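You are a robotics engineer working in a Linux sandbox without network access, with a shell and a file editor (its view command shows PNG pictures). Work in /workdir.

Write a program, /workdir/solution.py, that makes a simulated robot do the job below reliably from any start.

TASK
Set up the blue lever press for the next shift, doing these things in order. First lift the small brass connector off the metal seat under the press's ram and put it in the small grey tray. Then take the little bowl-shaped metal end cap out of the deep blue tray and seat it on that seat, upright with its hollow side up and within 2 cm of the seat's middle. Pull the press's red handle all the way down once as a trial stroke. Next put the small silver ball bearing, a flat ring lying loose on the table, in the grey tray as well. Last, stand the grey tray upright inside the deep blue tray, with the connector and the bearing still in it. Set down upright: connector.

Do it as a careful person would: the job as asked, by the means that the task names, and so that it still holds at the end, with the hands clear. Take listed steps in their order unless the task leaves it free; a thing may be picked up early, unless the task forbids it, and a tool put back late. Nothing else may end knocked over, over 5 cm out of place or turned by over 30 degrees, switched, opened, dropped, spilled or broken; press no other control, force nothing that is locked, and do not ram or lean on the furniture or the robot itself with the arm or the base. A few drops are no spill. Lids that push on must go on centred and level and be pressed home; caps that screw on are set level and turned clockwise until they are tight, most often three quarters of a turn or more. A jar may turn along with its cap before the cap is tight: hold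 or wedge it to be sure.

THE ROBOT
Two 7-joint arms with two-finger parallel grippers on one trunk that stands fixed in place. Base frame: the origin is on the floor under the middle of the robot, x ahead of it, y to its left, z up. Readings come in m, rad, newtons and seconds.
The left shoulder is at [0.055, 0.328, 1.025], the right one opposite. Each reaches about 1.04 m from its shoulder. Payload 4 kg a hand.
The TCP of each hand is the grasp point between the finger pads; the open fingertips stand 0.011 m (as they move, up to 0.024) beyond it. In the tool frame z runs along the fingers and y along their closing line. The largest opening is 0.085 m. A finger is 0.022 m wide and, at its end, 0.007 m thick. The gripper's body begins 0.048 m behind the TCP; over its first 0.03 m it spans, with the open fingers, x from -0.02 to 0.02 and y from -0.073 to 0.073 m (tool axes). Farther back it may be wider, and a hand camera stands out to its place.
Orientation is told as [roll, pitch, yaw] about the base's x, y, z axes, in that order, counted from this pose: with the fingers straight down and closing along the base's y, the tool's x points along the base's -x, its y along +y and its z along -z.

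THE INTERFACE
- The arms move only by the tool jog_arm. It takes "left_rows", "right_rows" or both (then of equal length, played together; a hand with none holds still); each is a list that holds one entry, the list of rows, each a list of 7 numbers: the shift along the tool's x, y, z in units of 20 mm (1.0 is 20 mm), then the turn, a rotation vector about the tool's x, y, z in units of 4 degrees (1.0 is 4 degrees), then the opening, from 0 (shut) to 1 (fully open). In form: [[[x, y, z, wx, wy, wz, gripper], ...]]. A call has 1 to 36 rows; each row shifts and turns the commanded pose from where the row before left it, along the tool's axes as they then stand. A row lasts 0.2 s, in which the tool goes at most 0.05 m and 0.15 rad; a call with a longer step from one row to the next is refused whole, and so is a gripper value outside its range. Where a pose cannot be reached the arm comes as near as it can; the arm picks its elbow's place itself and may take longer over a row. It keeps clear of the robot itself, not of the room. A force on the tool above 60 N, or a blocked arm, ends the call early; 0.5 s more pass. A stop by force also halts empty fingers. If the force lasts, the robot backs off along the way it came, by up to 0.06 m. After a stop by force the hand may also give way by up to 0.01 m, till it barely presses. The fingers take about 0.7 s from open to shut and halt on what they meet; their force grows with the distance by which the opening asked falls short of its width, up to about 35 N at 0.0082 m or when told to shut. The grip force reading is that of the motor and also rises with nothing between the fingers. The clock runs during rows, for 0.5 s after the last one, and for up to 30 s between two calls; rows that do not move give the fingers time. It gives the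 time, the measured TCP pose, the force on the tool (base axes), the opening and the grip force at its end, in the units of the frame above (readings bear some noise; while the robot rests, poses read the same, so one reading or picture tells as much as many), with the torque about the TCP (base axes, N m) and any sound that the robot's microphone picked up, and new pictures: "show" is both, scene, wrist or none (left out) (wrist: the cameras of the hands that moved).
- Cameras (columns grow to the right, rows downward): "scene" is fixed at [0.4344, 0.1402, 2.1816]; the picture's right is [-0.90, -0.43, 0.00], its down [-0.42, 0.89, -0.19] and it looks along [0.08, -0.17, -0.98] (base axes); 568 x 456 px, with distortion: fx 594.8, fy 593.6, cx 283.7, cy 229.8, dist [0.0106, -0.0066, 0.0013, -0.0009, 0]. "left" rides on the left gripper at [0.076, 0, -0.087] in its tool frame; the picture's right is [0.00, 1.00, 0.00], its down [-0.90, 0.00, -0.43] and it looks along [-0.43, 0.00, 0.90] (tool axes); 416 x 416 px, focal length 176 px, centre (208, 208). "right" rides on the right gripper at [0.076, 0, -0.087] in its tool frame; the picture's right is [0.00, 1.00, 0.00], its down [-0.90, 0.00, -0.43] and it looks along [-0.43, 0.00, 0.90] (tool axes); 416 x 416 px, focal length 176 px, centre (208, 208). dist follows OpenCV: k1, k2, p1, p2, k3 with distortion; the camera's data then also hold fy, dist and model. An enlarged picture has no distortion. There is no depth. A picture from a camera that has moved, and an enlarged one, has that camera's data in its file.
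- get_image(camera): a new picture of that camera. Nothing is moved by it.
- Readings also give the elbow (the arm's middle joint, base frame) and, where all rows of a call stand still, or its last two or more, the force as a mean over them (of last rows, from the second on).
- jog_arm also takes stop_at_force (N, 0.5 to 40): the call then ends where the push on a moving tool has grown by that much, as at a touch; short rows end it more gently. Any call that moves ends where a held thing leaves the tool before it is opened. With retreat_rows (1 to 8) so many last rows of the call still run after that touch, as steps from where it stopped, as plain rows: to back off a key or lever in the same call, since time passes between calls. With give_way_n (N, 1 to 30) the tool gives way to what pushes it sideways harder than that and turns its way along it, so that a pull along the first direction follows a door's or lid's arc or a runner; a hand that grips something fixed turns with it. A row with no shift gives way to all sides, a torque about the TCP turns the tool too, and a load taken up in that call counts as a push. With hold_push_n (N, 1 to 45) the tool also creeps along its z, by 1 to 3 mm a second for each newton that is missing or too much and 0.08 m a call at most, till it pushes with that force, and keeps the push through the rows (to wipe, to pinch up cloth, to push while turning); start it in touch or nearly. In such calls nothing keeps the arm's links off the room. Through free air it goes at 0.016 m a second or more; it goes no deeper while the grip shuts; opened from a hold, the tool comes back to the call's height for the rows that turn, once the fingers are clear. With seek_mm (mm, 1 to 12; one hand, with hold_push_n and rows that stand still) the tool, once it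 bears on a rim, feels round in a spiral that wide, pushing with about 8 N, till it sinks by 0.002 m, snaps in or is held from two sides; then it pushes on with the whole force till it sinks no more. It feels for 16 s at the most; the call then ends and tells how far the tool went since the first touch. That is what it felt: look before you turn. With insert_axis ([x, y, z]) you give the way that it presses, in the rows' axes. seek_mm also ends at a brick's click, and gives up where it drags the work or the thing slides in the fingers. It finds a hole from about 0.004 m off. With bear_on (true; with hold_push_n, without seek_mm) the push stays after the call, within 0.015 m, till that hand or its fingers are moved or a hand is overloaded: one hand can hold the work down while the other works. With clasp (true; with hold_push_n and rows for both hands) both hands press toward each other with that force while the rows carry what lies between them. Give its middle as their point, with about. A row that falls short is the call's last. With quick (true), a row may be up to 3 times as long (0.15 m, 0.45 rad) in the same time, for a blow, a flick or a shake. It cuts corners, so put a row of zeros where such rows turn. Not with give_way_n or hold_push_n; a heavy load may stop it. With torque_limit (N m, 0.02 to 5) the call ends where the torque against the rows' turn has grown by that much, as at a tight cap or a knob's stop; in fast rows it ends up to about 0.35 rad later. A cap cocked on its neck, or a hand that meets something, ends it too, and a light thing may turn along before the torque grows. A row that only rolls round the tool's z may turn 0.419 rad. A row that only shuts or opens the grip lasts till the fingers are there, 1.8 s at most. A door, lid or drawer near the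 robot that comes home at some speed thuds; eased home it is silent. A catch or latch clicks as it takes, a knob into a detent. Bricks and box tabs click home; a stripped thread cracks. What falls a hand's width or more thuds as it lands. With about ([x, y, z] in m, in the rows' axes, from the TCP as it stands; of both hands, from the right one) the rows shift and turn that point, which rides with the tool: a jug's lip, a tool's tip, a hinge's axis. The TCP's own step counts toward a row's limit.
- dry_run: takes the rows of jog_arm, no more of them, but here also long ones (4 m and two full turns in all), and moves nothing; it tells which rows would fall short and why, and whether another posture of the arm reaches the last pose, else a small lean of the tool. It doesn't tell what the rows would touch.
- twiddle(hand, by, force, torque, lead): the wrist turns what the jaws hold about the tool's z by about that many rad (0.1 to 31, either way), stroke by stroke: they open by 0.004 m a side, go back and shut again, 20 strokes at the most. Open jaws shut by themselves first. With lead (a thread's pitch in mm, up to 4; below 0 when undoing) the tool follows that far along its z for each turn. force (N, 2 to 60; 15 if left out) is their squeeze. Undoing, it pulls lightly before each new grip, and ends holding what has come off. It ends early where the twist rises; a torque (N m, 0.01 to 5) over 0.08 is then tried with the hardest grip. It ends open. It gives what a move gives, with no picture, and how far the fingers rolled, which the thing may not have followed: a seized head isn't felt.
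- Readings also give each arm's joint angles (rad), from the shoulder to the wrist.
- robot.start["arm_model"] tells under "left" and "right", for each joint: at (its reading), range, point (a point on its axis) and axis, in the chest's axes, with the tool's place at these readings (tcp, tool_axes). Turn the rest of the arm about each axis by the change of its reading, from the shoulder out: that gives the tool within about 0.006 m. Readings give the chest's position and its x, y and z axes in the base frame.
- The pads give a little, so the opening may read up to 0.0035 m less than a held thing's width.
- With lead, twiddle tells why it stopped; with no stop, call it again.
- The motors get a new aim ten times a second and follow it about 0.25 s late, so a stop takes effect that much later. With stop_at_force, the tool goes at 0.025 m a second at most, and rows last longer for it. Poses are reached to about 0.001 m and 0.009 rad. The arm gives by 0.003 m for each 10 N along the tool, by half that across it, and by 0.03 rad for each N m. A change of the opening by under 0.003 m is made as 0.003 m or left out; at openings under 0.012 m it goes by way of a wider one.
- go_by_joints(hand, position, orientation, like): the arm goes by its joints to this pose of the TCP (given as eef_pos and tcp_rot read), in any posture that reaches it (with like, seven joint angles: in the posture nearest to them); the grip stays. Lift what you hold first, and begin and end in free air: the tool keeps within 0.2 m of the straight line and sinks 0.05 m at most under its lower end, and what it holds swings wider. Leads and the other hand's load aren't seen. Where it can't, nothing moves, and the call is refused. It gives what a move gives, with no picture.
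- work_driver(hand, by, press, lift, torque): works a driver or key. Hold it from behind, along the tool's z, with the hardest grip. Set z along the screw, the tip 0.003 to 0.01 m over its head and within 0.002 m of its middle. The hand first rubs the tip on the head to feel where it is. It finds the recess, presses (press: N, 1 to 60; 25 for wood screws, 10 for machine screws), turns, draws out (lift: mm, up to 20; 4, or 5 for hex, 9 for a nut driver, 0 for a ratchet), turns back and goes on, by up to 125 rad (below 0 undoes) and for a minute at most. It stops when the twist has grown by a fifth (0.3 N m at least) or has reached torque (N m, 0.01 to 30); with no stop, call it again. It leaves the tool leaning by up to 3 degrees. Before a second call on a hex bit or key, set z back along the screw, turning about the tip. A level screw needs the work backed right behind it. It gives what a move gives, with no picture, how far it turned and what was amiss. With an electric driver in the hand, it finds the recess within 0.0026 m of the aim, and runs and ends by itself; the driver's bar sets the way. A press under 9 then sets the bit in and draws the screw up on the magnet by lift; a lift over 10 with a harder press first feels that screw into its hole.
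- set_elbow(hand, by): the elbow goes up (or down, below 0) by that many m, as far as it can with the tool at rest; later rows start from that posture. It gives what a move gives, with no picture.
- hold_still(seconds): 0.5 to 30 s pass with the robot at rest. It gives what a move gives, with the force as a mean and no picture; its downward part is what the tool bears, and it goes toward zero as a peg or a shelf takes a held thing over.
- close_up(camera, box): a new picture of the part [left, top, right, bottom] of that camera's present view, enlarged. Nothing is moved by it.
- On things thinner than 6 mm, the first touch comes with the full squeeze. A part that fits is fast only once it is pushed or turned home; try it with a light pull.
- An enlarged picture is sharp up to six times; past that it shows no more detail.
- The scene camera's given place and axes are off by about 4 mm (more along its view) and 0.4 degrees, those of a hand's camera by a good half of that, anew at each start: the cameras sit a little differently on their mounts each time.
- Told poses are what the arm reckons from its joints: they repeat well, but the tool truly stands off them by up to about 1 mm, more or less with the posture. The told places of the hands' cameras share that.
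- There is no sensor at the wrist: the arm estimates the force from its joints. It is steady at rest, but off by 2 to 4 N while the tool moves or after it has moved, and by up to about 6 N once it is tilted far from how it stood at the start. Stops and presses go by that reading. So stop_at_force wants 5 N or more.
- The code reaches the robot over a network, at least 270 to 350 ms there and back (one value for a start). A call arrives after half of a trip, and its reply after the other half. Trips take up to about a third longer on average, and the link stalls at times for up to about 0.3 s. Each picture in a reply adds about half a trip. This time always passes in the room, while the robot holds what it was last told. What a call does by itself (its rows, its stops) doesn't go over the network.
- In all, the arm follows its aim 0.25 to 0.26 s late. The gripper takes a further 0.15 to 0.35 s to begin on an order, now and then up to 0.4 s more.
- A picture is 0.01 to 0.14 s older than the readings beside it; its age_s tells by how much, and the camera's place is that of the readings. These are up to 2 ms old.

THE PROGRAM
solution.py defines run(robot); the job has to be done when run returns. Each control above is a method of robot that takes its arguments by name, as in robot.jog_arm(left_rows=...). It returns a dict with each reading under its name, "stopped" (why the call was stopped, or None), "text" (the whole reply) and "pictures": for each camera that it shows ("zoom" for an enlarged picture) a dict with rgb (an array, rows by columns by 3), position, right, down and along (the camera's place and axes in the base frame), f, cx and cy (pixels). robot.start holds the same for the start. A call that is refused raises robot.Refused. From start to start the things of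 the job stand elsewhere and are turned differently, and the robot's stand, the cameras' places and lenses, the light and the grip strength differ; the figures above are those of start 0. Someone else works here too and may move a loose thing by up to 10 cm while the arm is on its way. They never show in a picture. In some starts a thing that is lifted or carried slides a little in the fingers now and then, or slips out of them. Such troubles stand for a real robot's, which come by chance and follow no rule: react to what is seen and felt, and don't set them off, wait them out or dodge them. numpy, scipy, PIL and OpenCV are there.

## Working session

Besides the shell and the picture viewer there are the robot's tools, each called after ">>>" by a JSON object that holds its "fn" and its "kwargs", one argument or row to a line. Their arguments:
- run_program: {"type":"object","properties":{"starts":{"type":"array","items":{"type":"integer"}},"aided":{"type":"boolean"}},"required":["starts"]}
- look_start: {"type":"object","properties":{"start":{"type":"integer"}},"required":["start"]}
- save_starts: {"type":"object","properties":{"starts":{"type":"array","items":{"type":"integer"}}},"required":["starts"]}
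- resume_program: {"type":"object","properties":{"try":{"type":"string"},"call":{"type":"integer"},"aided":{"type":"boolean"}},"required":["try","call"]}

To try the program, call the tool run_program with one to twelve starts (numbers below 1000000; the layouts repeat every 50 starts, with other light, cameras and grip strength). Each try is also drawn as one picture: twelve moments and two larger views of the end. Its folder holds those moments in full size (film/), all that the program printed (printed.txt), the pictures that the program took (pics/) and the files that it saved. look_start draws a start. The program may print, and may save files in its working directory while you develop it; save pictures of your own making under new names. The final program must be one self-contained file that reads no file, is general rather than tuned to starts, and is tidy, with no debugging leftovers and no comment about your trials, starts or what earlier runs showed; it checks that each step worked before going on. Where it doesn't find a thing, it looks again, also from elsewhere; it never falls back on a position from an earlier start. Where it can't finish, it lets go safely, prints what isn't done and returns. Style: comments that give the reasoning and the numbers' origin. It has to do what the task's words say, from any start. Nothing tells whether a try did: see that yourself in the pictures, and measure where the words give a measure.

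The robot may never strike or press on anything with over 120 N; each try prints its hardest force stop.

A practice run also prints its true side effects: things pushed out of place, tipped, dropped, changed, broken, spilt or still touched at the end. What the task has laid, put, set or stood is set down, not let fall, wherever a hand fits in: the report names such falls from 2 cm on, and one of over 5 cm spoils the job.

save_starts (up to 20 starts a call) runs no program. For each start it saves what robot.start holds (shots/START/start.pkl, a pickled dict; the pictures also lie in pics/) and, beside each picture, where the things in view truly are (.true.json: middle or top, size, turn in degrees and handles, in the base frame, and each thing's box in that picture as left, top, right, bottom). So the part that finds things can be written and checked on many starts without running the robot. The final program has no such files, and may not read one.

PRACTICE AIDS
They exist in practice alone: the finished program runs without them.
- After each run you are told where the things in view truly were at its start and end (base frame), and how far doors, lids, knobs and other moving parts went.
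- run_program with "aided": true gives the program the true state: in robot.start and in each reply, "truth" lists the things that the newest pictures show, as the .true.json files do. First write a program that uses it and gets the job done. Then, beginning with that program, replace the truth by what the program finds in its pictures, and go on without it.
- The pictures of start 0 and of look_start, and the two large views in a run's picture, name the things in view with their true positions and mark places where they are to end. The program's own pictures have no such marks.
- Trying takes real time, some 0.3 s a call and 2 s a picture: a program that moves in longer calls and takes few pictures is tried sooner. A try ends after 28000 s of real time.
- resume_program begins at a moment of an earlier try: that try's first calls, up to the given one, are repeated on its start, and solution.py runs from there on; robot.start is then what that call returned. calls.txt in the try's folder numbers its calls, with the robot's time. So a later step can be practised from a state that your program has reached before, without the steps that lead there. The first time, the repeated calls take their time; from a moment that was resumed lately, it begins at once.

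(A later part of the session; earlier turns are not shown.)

```bash
cd /workdir; ls; ls dev | head -100; cmp solution.py dev/final_v1.py && echo same; wc -l dev/p*.py solution.py; ls runs 2>/dev/null | tail -30
```

```text
dev
m.png
pics
runs
shots
solution.py
start0
tab.py
bak1
bak2
bak3
bak4
bak5
bak6
bak7
base0.py
e1.py
e2.py
e3.py
e4.py
e5.py
e6.py
e7.py
ed.py
final_v1.py
fitprof.py
grid.py
hook_drag.py.txt
hook_giveup.py.txt
hook_stage.py.txt
k1.txt
k2.txt
kin0.py
load.py
logs.py
mk.sh
mont.py
p1_core.py
p2_rig.py
p3_vision.py
p4_plan.py
p5_job.py
refit.py
resume.txt
summ.sh
t_17.py
t_47.py
t_55.py
t_56.py
t_57.py
t_61.py
t_61b.py
t_bias.py
t_brass.py
t_cal.py
t_col.py
t_corner.py
t_drag.py
t_f3.py
t_f4.py
t_fall.py
t_fall2.py
t_gaps.py
t_gaps2.py
t_k15.py
t_keep.py
t_kin.py
t_map.py
t_mc.py
t_pk.py
t_plan.py
t_pr.py
t_prof.py
t_scene.py
t_seat.py
t_slips.py
t_stage.py
t_state.py
t_strip.py
t_strip2.py
t_strip3.py
t_v.py
t_why.py
t_why2.py
truth.py
x1.py
x2.py
x3.py
x4.py
x5.py
x5.txt
x6.py
x_debug.py
x_util.py
same
   455 dev/p1_core.py
   186 dev/p2_rig.py
   381 dev/p3_vision.py
   479 dev/p4_plan.py
   536 dev/p5_job.py
  2037 solution.py
  4074 total
041_start67
041_start69
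041_start70
041_start71
041_start74
041_start75
041_start76
041_start78
042_start15
042_start3
043_start30
043_start31
043_start32
043_start33
043_start34
043_start35
043_start36
043_start37
043_start38
043_start39
044_start40
044_start41
044_start42
044_start43
044_start44
044_start45
044_start46
044_start47
044_start48
044_start49
```

```bash
cd /workdir/dev; cat p4_plan.py
```

```text
# ---------------------------------------------------------------------------
# Planning.  A leg takes a thing up with one grip and sets it down elsewhere.
# The ram leaves room only for a leaning hand and the deep tray only for an
# upright one, so a thing may need a stop on the table between two legs.
# Costs rank the choices: 1 stands for one margin (of room, reach, joint range
# or sight) that is all but used up.
# ---------------------------------------------------------------------------
Grip = namedtuple("Grip", "tool bite cost")   # tool: the hand's pose in the thing's axes
# approach and retreat are the empty hand's corners, carry those from the lift to the set-down.
Leg = namedtuple("Leg", "hand grip joints approach carry retreat cost final")

# What the jaws may take: its width, the openings with which it is approached and let go, and the
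# heights between which the pads bear on it.
Bite = namedtuple("Bite", "width wide loose low top")
BITES = {
    "connector": Bite(0.011, 0.032, 0.024, 0.012, 0.036),    # the barb, above the hexagon
    "cap": Bite(0.048, 0.058, 0.058, 0.0, 0.006),            # the flange; the cup tapers and squeezes out
    "bearing": Bite(0.022, 0.042, 0.032, 0.0, 0.004),        # right down, or a pad may ride up over it
    "grey": Bite(0.017, 0.036, 0.025, 0.033, 0.045),         # the lip of a wall
    "upturned flange": Bite(0.047, 0.064, 0.064, 0.008, 0.016),
    "lying barb": Bite(0.011, 0.022, 0.022, 0.0015, 0.013),
    "lying hexagon": Bite(0.023, 0.034, 0.034, 0.004, 0.016),
    "lying ends": Bite(0.036, 0.050, 0.050, 0.002, 0.016),
    "fingertip": Bite(0.0, 0.0, 0.0, 0.002, 0.003),          # shut, just over a thing's top
}
LOOK_GAP = 0.04      # the last look is taken this far before a grip or a set-down
TIGHT_ROOM = 0.003   # least gap at a grip or a set-down; the grey tray in the blue one leaves 4.5 mm
CARRY_ROOM = 0.025
SPINS = standing(np.radians(np.arange(0, 360, 10))[:, None] * UP)


def pad_points(width):
    tip = tip_reach(width)
    return grid(np.linspace(-PAD_HALF, PAD_HALF, 23), [0.0], np.linspace(tip - PAD_LONG, tip, 38))


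def level_grips(kind, frames=SPINS[:1], extra_cost=0.0):
    """Grips that close along a frame's y and put the middle of what the pads cover on its z axis."""
    bite, grips = BITES[kind], []
    for lean, camera_up in itertools.product(np.radians([0, 10, 20, 30, 40, 45, 50, 55, 60, 65]), (False, True)):
        R = leaning(0.0, lean, camera_up)
        face = pad_points(bite.width) @ R.T
        rise = bite.low - face[:, 2].min() - (0.5 * PAD_HALF * np.sin(lean) if kind == "grey" else 0.0)
        tool = pose(R, [-face[face[:, 2] + rise < bite.top, 0].mean(), 0.0, rise])
        # An upright hand bites best, and a camera under a leaning hand sees things too flatly.
        cost = 0.6 * lean if camera_up else 1.2 * lean + 5 * max(0.0, lean - 0.4)
        cost += extra_cost + 4 * lean * (kind == "bearing")   # so flat a thing gets only a leaning pad's corner
        grips += [Grip(frame @ tool, bite, cost) for frame in frames]
    return grips


def grips_on(bench, name):
    """The grips that suit a thing as it lies now."""
    fallen = not upright(bench.things[name])
    if name == "grey":   # by the middle of a wall, so that it hangs level
        x, y = TRAY_HALF[name] - TRAY_RIM / 2
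        return level_grips(name, standing([(-x, 0, np.pi / 2), (-x, 0, -np.pi / 2), (0, -y, 0), (0, -y, np.pi)]))
    if not fallen:
        return level_grips(name)
    floor = np.linalg.inv(FALLEN[name])
    if name == "cap":
        return level_grips("upturned flange", [floor])
    # Only a grip from the barb's tip can stand the connector up.  The others fetch it out of a
    # narrow place, if need be askew: the shutting pads then turn it square.
    grips = []
    for skew in np.radians([0, -20, 20]):
        grips += level_grips("lying hexagon", floor @ standing([(-0.012, 0, skew)]), 1.0 + 4 * abs(skew))
        grips += level_grips("lying ends", floor @ standing([(0, 0, np.pi / 2 + skew)]), 1.5 + 4 * abs(skew))
    for grip in level_grips("lying barb", floor @ standing([(0, 0, np.pi)])):   # as far up as the hexagon allows
        spare = apply(grip.tool, pad_points(grip.bite.width))[:, 2].min() - BITES[name].low
        grips.append(grip._replace(tool=shifted(grip.tool, -spare * floor[:3, 0] / floor[2, 0])))
    return grips


def alike(name, poses):
    """All the poses in which a thing looks the same."""
    return (poses.reshape(-1, 1, 4, 4) @ (SPINS[::18] if name in TRAY_HALF else SPINS)).reshape(-1, 4, 4)


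def riders(bench, name):
    """The thing and whatever lies in it."""
    if name not in TRAY_HALF or name not in bench.things:
        return [name]
    return [name] + [n for n in bench.things if n not in (name, "blue") and lies_in(bench, n, name)]


def lies_in(bench, name, tray):
    if name not in bench.things:
        return False
    local = apply(np.linalg.inv(bench.things[tray]), bench.things[name][:3, 3])
    return bool(np.all(np.abs(local[:2]) < TRAY_HALF[tray] - TRAY_RIM + 0.005) and local[2] > 0)


def off_seat(bench):
    return np.linalg.norm((bench.things["cap"] - bench.press)[:2, 3])


def in_press(bench, tools):
    local = (tools[..., :2, 3] - bench.press[:2, 3]) @ bench.press[:2, :2]
    return np.all(np.abs(local) < PLATE_HALF, -1, keepdims=True)


def backed_off(bench, tools, by):
    """Poses on the way out: straight up, but in the press 1 cm up and then back along the fingers."""
    first = min(by, 0.01)
    return shifted(tools, first * UP + (by - first) * np.where(in_press(bench, tools), -tools[..., :3, 2], UP))


def way_out(bench, tool, width, load, room, least, tight=TIGHT_ROOM):
    """Corners from a grip or a set-down to the nearest pose that has this much room, or None."""
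    reaches = np.arange(1, 22) / 100
    # Beside the press the beam may be overhead; the hand then rises a little and leaves along its fingers.
    for bend in (reaches[-1], LOOK_GAP):
        poses = np.array([shifted(backed_off(bench, tool, min(r, bend)), -max(r - bend, 0) * tool[:3, 2])
                          for r in reaches])
        gaps = bench.room(poses, width, load)
        free = np.flatnonzero((gaps >= room) & (reaches >= least))
        if len(free) and gaps[:free[0] + 1].min() >= tight:
            return [poses[0], *poses[:free[0]][reaches[:free[0]] == bend], poses[free[0]]]
    return None


def way_across(bench, A, B, width, load):
    """The lowest clear corners between two poses: straight, over the trays, or round the press's front."""
    top = max(A[2, 3], B[2, 3])
    middle = pose(turn(rotvec_of(B[:3, :3] @ A[:3, :3].T) / 2) @ A[:3, :3], (A[:3, 3] + B[:3, 3]) / 2)
    for aside, extra in itertools.product((0.0, 0.08, 0.16), (None, 0.0, 0.04, 0.08, 0.12)):
        corners = [shifted(middle, -aside * bench.press[:3, 0])]
        if extra is not None:
            corners = [shifted(T, (top + extra - T[2, 3]) * UP) for T in (A, corners[0], B)]
        path = through([A, *corners, B], 0.02, 0.15)
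        if all(bench.room(part, width, load).min() >= CARRY_ROOM - 0.004 for part in (path[::4], path)):
            return corners
    return None


def best_posture(rig, hand, path, bench, joints=None):
    """The joint angles from which the arm best follows a path, and a cost; None if it cannot."""
    arm = rig.arms[hand]
    starts = arm.postures(path[0]) if joints is None else joints[None]
    least = JOINT_SLACK if joints is None else min(JOINT_SLACK, arm.slack(joints) / 2)
    if not len(starts) or arm.stretch(path).max() > 0.985:
        return None
    q, good = arm.track(starts, path)
    slack = arm.slack(q).min(1)
    good &= slack > least
    if not good.any():
        return None
    q, slack = q[good], slack[good]
    room = rig.arm_room(hand, q[:, ::2].reshape(-1, 7), bench).reshape(len(q), -1).min(1)
    # Joints that race mean a nearly straight wrist or shoulder, where the prediction is poor.
    racing = np.abs(np.diff(q, axis=1)).max((1, 2))
    cost = (ramp(slack, 0.45, JOINT_SLACK) + ramp(room, 0.06, 0.01) + 2 * ramp(racing, 0.2, 0.5)
            + 0.04 * np.abs(q[:, 0] - rig.joints(hand)).sum(1) + np.where((room < 0.01) | (racing > 0.5), np.inf, 0))
    return (q[cost.argmin(), 0], cost.min()) if np.isfinite(cost.min()) else None


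def end_costs(rig, bench, name, things, grip, width, load):
    """For each hand, the cost of holding a thing at each of these poses; infinite where it cannot."""
    tools = things @ grip.tool
    stretch = {hand: arm.stretch(tools) for hand, arm in rig.arms.items()}
    costs = {hand: np.where((s > 0.3) & (s < 0.97), ramp(s, 0.85, 0.97) + ramp(s, 0.5, 0.3), np.inf)
             for hand, s in stretch.items()}
    near = np.isfinite(np.minimum(*costs.values())) & (np.abs(tools[:, 2, 1]) < 0.1) & (tools[:, 2, 2] < -0.3)
    shared = np.full(len(tools), np.inf)
    if near.any():
        room = bench.room(tools[near], width, load)
        # Fingers may come near the floor, but not under the thing's lowest point.
        lowest = apply(things[near], thing_cloud(name))[..., 2].min(1)
        room[apply(tools[near], hand_cloud(width)[0])[..., 2].min(1) < lowest] = 0.0
        sight = bench.sight(apply(backed_off(bench, tools[near], LOOK_GAP), CAMERA_AT), things[near, :3, 3])
        shared[near] = np.where(room < TIGHT_ROOM, np.inf, 2 * ramp(room, 0.014, 0.0) + ramp(sight, 0.012, 0.0))
    shared += 2 * bench.failures_near(tools, 0.02)   # a grip much like one that failed is likely to fail too
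    return {hand: cost + shared for hand, cost in costs.items()}


def off_walls(clear, name, T, near):
    """The shift of 6 mm that takes a thing farthest from the walls round it; none unless one is this near."""
    shifts = np.concatenate([np.zeros((1, 3)), circle(0.006, 0.0, 32)])
    gaps = clear.gap(apply(T, thing_cloud(name)) + shifts[:, None] + 0.015 * UP)
    return shifts[gaps.argmax() if gaps[0] < near else 0]


def plan_leg(rig, bench, name, goals, goal_costs, held=None, patience=40):
    """The best leg to one of the goal poses, or None.  held: (hand, grip) if the thing is in a hand."""
    grips = [held[1]] if held else grips_on(bench, name)
    clear = bench.without(*riders(bench, name))
    around = bench if name == "grey" else clear
    sources = alike(name, bench.things[name])
    if name == "bearing" and not held:   # by a wall the fingers come down 6 mm off it, and then feel their way up to it
        sources = shifted(sources, off_walls(clear, name, sources[0], 0.009))
    options = []
    for grip in grips:
        load = apply(np.linalg.inv(grip.tool), thing_cloud(name))
        if held:
            sources = (rig.aim[held[0]] @ np.linalg.inv(grip.tool))[None]
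            takes = {held[0]: np.zeros(1)}
        else:
            takes = end_costs(rig, around, name, sources, grip, grip.bite.wide, None)
        if not any(np.isfinite(cost).any() for cost in takes.values()):
            continue
        puts = end_costs(rig, clear, name, goals, grip, grip.bite.loose, load)
        for hand, take in takes.items():
            # The first joint turns the hand for free as it sweeps from one place to the other.
            def twist(poses):
                out = poses[:, :2, 3] - rig.arms[hand].shoulder[:2]
                return np.arctan2(poses[:, 1, 1], poses[:, 0, 1]) - np.arctan2(out[:, 1], out[:, 0])

            turning = np.abs(wrap(twist(goals @ grip.tool) - twist(sources @ grip.tool)[:, None]))
            cost = grip.cost + take[:, None] + puts[hand] + goal_costs + 0.3 * turning
            # Each further choice with the same hand and grip counts for less, so that others get their turn.
            for _ in range(8):
                i, j = np.unravel_index(cost.argmin(), cost.shape)
                if np.isfinite(cost[i, j]):
                    options.append((cost[i, j], hand, grip, load, sources[i], goals[j]))
                cost[i] += 0.1
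                cost[:, j] += 0.1
                cost[i, j] = np.inf

    # Only the ends have been weighed so far; the cheapest choices now have their whole way checked.
    aside = off_walls(clear, name, sources[0], 0.005)   # a thing is eased off a wall as it is lifted
    best = None
    for cost, hand, grip, load, source, goal in sorted(options, key=lambda option: option[0])[:patience]:
        if best and cost > best.cost - 0.5:
            break
        take, put, (width, wide, loose) = source @ grip.tool, goal @ grip.tool, grip.bite[:3]
        approach = [] if held else way_out(around, take, wide, None, SWING_ROOM + 0.01, 0.10)
        lift = way_out(clear, shifted(take, aside), width, load, CARRY_ROOM, 0.01 if held else LOOK_GAP)
        # From nearer by, the cap in the hand would hide half of the seat.
        lower = way_out(clear, put, width, load, CARRY_ROOM, LOOK_GAP * (1 + in_press(bench, put)[0]))
        after = clear.having(name, goal) if name == "grey" else clear
        retreat = way_out(after, put, loose, None, SWING_ROOM + 0.01, 0.10)
        if approach is None or not (lift and lower and retreat):
            continue
        across = way_across(clear, lift[-1], lower[-1], width, load)
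        if across is None:
            continue
        approach, carry = [*approach[::-1], take], [*lift, *across, *lower[::-1], put]
        posture = best_posture(rig, hand, through(approach + carry + retreat, 0.04, 0.15), clear,
                               rig.joints(hand) if held else None)
        if posture and (best is None or cost + posture[1] < best.cost):
            best = Leg(hand, grip, posture[0], approach, carry, retreat, cost + posture[1], True)
    return best


def resting_places(rig, bench, name):
    """Free spots on the table, the roomiest and handiest first; each as the poses that fit there."""
    clear = bench.without(*riders(bench, name))
    outline = thing_cloud(name)
    size = np.linalg.norm(outline[:, :2], axis=1).min()
    local = grid(*(np.arange(a, b, 0.02) for a, b in TABLE_SPAN.T), [TABLE_Z])
    spots = apply(bench.press, local)
    room = clear.distance(spots, TABLE_Z) - size
    far = np.array([np.linalg.norm((spots - arm.shoulder)[:, :2], axis=1) for arm in rig.arms.values()])
    cost = (2 * ramp(room, 0.10, 0.02) + ramp(np.abs(far - 0.6), 0.04, 0.15).sum(0)
            + np.linalg.norm(spots - bench.things[name][:3, 3], axis=1) + ~bench.on_table(spots, size + 0.08)
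            + np.where(bench.on_table(spots, size + 0.02) & (room > 0.02), 0.0, np.inf))
    # The cap waits near the press; the tray keeps out of the hand's way to it.
    to_press = np.linalg.norm(local[:, :2], axis=1)
    cost += 3 * ramp(to_press, 0.35, 0.2) if name == "grey" else to_press
    while np.isfinite(cost.min()):
        spot = spots[cost.argmin()]
        poses = pose(bench.press[:3, :3], spot) @ SPINS
        edge = apply(poses, outline)
        fits = bench.on_table(edge, 0.015).all(1) & (clear.gap(edge) > 0.02)
        cost[np.linalg.norm(spots - spot, axis=1) < (0.05 if fits.any() else 0.01)] = np.inf
        if fits.any():
            yield poses[fits]


def plan_transfer(rig, bench, name, held=None, must_stop=False):
    """The next leg: to the goal if that can be done well, else to a place from which it can."""
    if name == "grey" and lies_in(bench, "cap", "blue"):   # it will be out by the time the tray goes in
        bench = bench.without("cap")
    fallen = not upright(bench.things[name])
    goals = goals_for(bench, name) if not fallen else righting_goals(rig, bench, name)
    best = None if must_stop else plan_leg(rig, bench, name, *goals, held)
    stop_cost = 3.0   # a second grip is worth it only where the direct leg is cramped
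    for count, stops in enumerate(itertools.islice(resting_places(rig, bench, name), 25)):
        if best and (count >= 3 or best.cost < stop_cost + 1.5 or fallen):
            break
        stops = stops @ FALLEN[name] if fallen else stops
        # A lying connector is stood up from its tip, so that has to point at the robot.
        outward = (stops[:, :2, 2] * unit(stops[:, :2, 3])).sum(1)
        first = plan_leg(rig, bench, name, stops, 5 * (outward - outward.min()), held, 12 + 4 * count)
        if first:
            there = first.carry[-1] @ np.linalg.inv(first.grip.tool)
            second = plan_leg(rig, bench.without(*riders(bench, name)).having(name, there), name, *goals, None, 12)
            if second and (best is None or stop_cost + max(first.cost, second.cost) < best.cost):
                best = first._replace(cost=stop_cost + max(first.cost, second.cost), final=False)
    return best and best._replace(final=best.final and not fallen)


def goals_for(bench, name):
    """The poses in which a thing may end, and a cost for each."""
    if name == "cap":
        return alike(name, shifted(bench.press, SEAT_Z * UP)), 0.0
    if name == "grey":
        # Off the middle, to leave room at one end for the finger outside the wall.
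        return alike(name, bench.things["blue"]) @ pose(p=[0.0227, 0, TRAY_FLOOR]), 0.0
    # The connector keeps off the tray's ends, where a finger will come in to carry the tray.
    x = np.linspace(-0.024, 0.024, 5) if name == "connector" else np.linspace(-0.045, 0.045, 5)
    spots = grid(x, [-0.022, 0.0, 0.022], [TRAY_FLOOR])
    goals = alike(name, bench.things["grey"] @ pose(p=spots))
    return goals, np.repeat(10 * np.linalg.norm(spots[:, :2], axis=1) * (name == "connector"), len(SPINS))


def righting_goals(rig, bench, name):
    """Where a fallen part is set on its foot again, and a cost for each pose."""
    if name == "connector":
        return np.concatenate([SPINS[:0], *itertools.islice(resting_places(rig, bench, name), 4)]), 0.0
    # One grip cannot turn the cap over by more than 130 degrees.  So it is stood on its flange's
    # edge, well past its balance at 75 degrees, and sinks flat as the fingers open.  This is
    # done at the front of the press's plate, where the hand has room to hang over the edge.
    tilts, flange = np.radians([50, 55, 60]), PART_SHAPE["cap"][0][0]
    on_edge = pose(turn(np.outer(tilts, [0, -1, 0])), np.outer(flange * np.sin(tilts), UP))
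    spots = bench.press @ pose(p=grid([-0.05], [-0.10, -0.07, 0.07, 0.10], [PLATE_Z]))
    goals = alike(name, spots)[:, None] @ on_edge
    return goals.reshape(-1, 4, 4), np.tile(6 * (tilts - tilts[0]), len(goals))


def plan_peek(rig, bench, point):
    """The hand and joint angles from which a hand's camera best sees a point; None if neither can."""
    turns = np.concatenate([SPINS @ pose(leaning(0.0, lean, True)) for lean in np.radians([0, 25, 45, 60])])
    tools = np.concatenate([pose(p=point) @ turns @ pose(p=-CAMERA_AT - far * CAMERA_ALONG) for far in (0.26, 0.34)])
    eyes = apply(tools, CAMERA_AT)
    cost = (3 * ramp(bench.sight(eyes, point), 0.04, 0.0) + 2 * np.linalg.norm(eyes - point, axis=1)
            - unit(eyes - point)[:, 2] + 2 * bench.failures_near(tools, 0.12)
            + np.where(bench.room(tools, MAX_OPENING) > 0.055, 0.0, np.inf))
    options = [(cost[i] + ramp(stretch, 0.85, 0.97) + 0.1 * np.linalg.norm(rig.tool(hand)[:3, 3] - point), hand, i)
               for hand, arm in rig.arms.items() for i, stretch in enumerate(arm.stretch(tools))
               if 0.4 < stretch < 0.97 and np.isfinite(cost[i])]
    best = None
    for cost, hand, i in sorted(options)[:40]:
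        posture = best_posture(rig, hand, tools[[i, i]], bench)
        if posture and (best is None or cost + posture[1] < best[0]):
            best = (cost + posture[1], hand, posture[0])
    return best and best[1:]


GRIP_REACH = 0.285   # where the handle is held, along the lever


def stroke_poses(press, fingers, follow, flip, angles):
    """Tool poses on the handle.  The fingers' direction turns by a share of the lever's turn."""
    z = turn(np.outer(follow * (LEVER_REST - angles), [0, 1, 0])) @ fingers
    along = np.column_stack([-np.sin(angles), np.zeros(len(angles)), np.cos(angles)])
    y = flip * unit(np.cross(z, along))
    return press @ pose(np.stack([np.cross(y, z), y, z], -1), PIVOT + GRIP_REACH * along - 0.006 * z)


def plan_stroke(rig, bench, hands=HANDS):
    """The cost, the hand, its joints before the handle and stroke_poses' settings; None if there is no way.

    The hand comes from the side as far as it can: a finger then lies on top of the
    handle and presses it down, so the stroke does not depend on friction.
    """
    bench = bench.but(lever=None)
    angles = LEVER_REST + np.linspace(0, LEVER_SWEEP + 0.06, 16)
    lever = np.column_stack([-np.sin(angles), np.zeros(len(angles)), np.cos(angles)]) @ bench.press[:3, :3].T
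    options = []
    for hand, side, dip, follow, flip in itertools.product(hands, np.radians([-75, -60, -45, -30, 30, 45, 60, 75]),
                                                           np.radians([-15, 0, 15, 30]), (0.0, 0.3), (1, -1)):
        style = (turn(side * UP) @ [np.cos(dip), 0, -np.sin(dip)], follow, flip)
        arc = stroke_poses(bench.press, *style, angles)
        # Held too aslant, the handle's end would foul the fingers' links.
        slant = np.abs((arc[:, :3, 2] * lever).sum(1)).max()
        path = np.concatenate([through([arc[0] @ pose(p=-0.10 * UP), arc[0]]), arc[1:]])
        stretch = rig.arms[hand].stretch(path).max()
        if slant < 0.65 and stretch < 0.97:
            options.append((2 * np.cos(side) + slant + ramp(stretch, 0.85, 0.97), hand, style, path))
    best = None
    for cost, hand, style, path in sorted(options, key=lambda option: option[0]):
        if best and cost > best[0] - 0.2:
            break
        if bench.room(path[-1:], 2 * HANDLE_RADIUS)[0] > 0.02 and bench.room(path[:-8], MAX_OPENING).min() > CARRY_ROOM:
            posture = best_posture(rig, hand, path, bench)
            if posture and (best is None or cost + posture[1] < best[0]):
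                best = (cost + posture[1], hand, posture[0], style)
    return best


FORK = 0.029   # an opening that clears the ram by 3.5 mm a side and overlaps the cap's top by as much


def plan_stripping(rig, bench):
    """The stroke's plan, and for the other hand its joints, its waiting pose and its pose over the cap.

    The ram is a tight fit in the cap and would take it up along with it.  So the other
    hand's fingertips straddle the ram, 1 mm over the cap, while the ram is drawn out.
    """
    down = bench.without("cap").but(lever=LEVER_REST + LEVER_SWEEP)
    tips = np.array([[x, 0, tip_reach(FORK)] for x in (-PAD_HALF, PAD_HALF)])
    forks = []
    for lean, camera_up in itertools.product(np.radians(np.arange(50, 76, 2.5)), (True, False)):
        R = leaning(0.0, lean, camera_up)
        lowest = min(tips @ R.T, key=lambda tip: tip[2])
        forks.append(bench.press @ SPINS @ pose(R, (SEAT_Z + height_of("cap") + 0.001) * UP - lowest))
    forks = np.concatenate(forks)
    forks = forks[down.room(forks, FORK) > 0.002]
    waits = backed_off(bench, forks, 0.07)
    room = down.room(waits, FORK)
    options = [(2 * ramp(room[i], 0.035, 0.01) + ramp(stretch, 0.85, 0.97) + (forks[i, 2, 0] < 0), hand, i)
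               for hand, arm in rig.arms.items() for i, stretch in enumerate(arm.stretch(forks))
               if 0.3 < stretch < 0.975 and room[i] > 0.01]
    alone = {hand: plan_stroke(rig, bench, [hand]) for hand in HANDS}
    best = None
    for cost, hand, i in sorted(option for option in options if alone[TWIN[option[1]]])[:60]:
        if best and cost + alone[TWIN[hand]][0] > best[0] - 0.5:
            continue
        path = through([waits[i], backed_off(bench, forks[i], 0.01), forks[i]])
        posture = best_posture(rig, hand, path, down)
        if posture:
            q = rig.arms[hand].track(posture[0][None], path)[0][0]
            both = np.concatenate([rig.as_guest(hand, q[0]), rig.as_guest(hand, q[-1])])
            stroke = plan_stroke(rig, bench.but(guest=both), [TWIN[hand]])
            if stroke and (best is None or cost + posture[1] + stroke[0] < best[0]):
                best = (cost + posture[1] + stroke[0], stroke, (q[0], forks[i]))
    return best and best[1:]


HANGING_Z = RAM_Z - 0.013   # the foot of a cap that is stuck on the raised ram


def hangs(bench, name):
    return name == "cap" and bench.things[name][2, 3] > (SEAT_Z + HANGING_Z) / 2


def plan_short_leg(rig, clear, name, grips, goals, goal_costs, shift):
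    """A leg whose carry is just this shift, ending at one of the goal poses; or None."""
    options = []
    for grip in grips:
        take, put = (end_costs(rig, clear, name, shifted(goals, by), grip, grip.bite.wide, None) for by in (-shift, 0))
        options += [(cost, hand, grip, goal @ grip.tool) for hand in HANDS
                    for cost, goal in zip(grip.cost + goal_costs + take[hand] + put[hand], goals) if np.isfinite(cost)]
    for cost, hand, grip, put in sorted(options, key=lambda option: option[0])[:60]:
        take = shifted(put, -shift)
        approach = way_out(clear, take, grip.bite.wide, None, SWING_ROOM + 0.01, 0.10)
        retreat = way_out(clear, put, grip.bite.loose, None, SWING_ROOM + 0.01, 0.10)
        if approach and retreat:
            approach = [*approach[::-1], take]
            posture = best_posture(rig, hand, through([*approach, put, *retreat], 0.04, 0.15), clear)
            if posture:
                return Leg(hand, grip, posture[0], approach, [put], retreat, cost, False)
    return None


def plan_unhanging(rig, bench):
    """A leg that only draws the cap down off the ram, far enough for it to be carried out from under it."""
    drawn = -0.04 * UP
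    return plan_short_leg(rig, bench.without("cap"), "cap", level_grips("cap"),
                          alike("cap", shifted(bench.things["cap"], drawn)), 0.0, drawn)


def into_the_open(bench, name, wanted):
    """The shift that takes a part farthest from what is round it; None if its gap is as wanted or cannot grow."""
    clear, T = bench.without(name), bench.things[name]
    shifts = np.arange(6)[:, None, None] * circle(0.01, 0.0, 24)   # by length, by direction
    outline = apply(T, thing_cloud(name)) + 0.015 * UP
    gaps = np.array([clear.gap(outline + row[:, None]) for row in shifts])
    # On its way it must come no nearer to anything, and stay off every edge.
    beyond = T[:3, 3] + shifts + circle(0.015, 0.0, 24)
    level = clear.level(beyond.reshape(-1, 3)[:, :2]).reshape(gaps.shape) == clear.level(T[None, :2, 3])
    good = np.cumprod(level & (gaps > min(gaps[0, 0], 0.012) - 0.001), 0)
    gain = good * (np.minimum(gaps, 0.04) - gaps[0, 0] - 0.1 * np.linalg.norm(shifts, axis=-1))
    return shifts.reshape(-1, 3)[gain.argmax()] if gaps[0, 0] < wanted and gain.max() > 0.002 else None


def plan_drag(rig, bench, name, shift):
    """A leg in which the shut fingertips bear on a part's top and draw it along by this shift."""
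    T = bench.things[name]
    # The hexagon's middle is the only place where a lying connector can be pressed on.
    top = np.array([*apply(T, 0.005 * UP)[:2], apply(T, thing_cloud(name))[:, 2].max()])
    leads = np.array([0.0, 0.003, 0.006])   # pressed on too near its leading edge, the part would tip
    ends = pose(bench.press[:3, :3], top + shift + np.outer(leads, unit(shift)))
    return plan_short_leg(rig, bench.without(name), name, level_grips("fingertip"),
                          (ends[:, None] @ SPINS).reshape(-1, 4, 4), np.repeat(100 * leads, len(SPINS)), shift)
```

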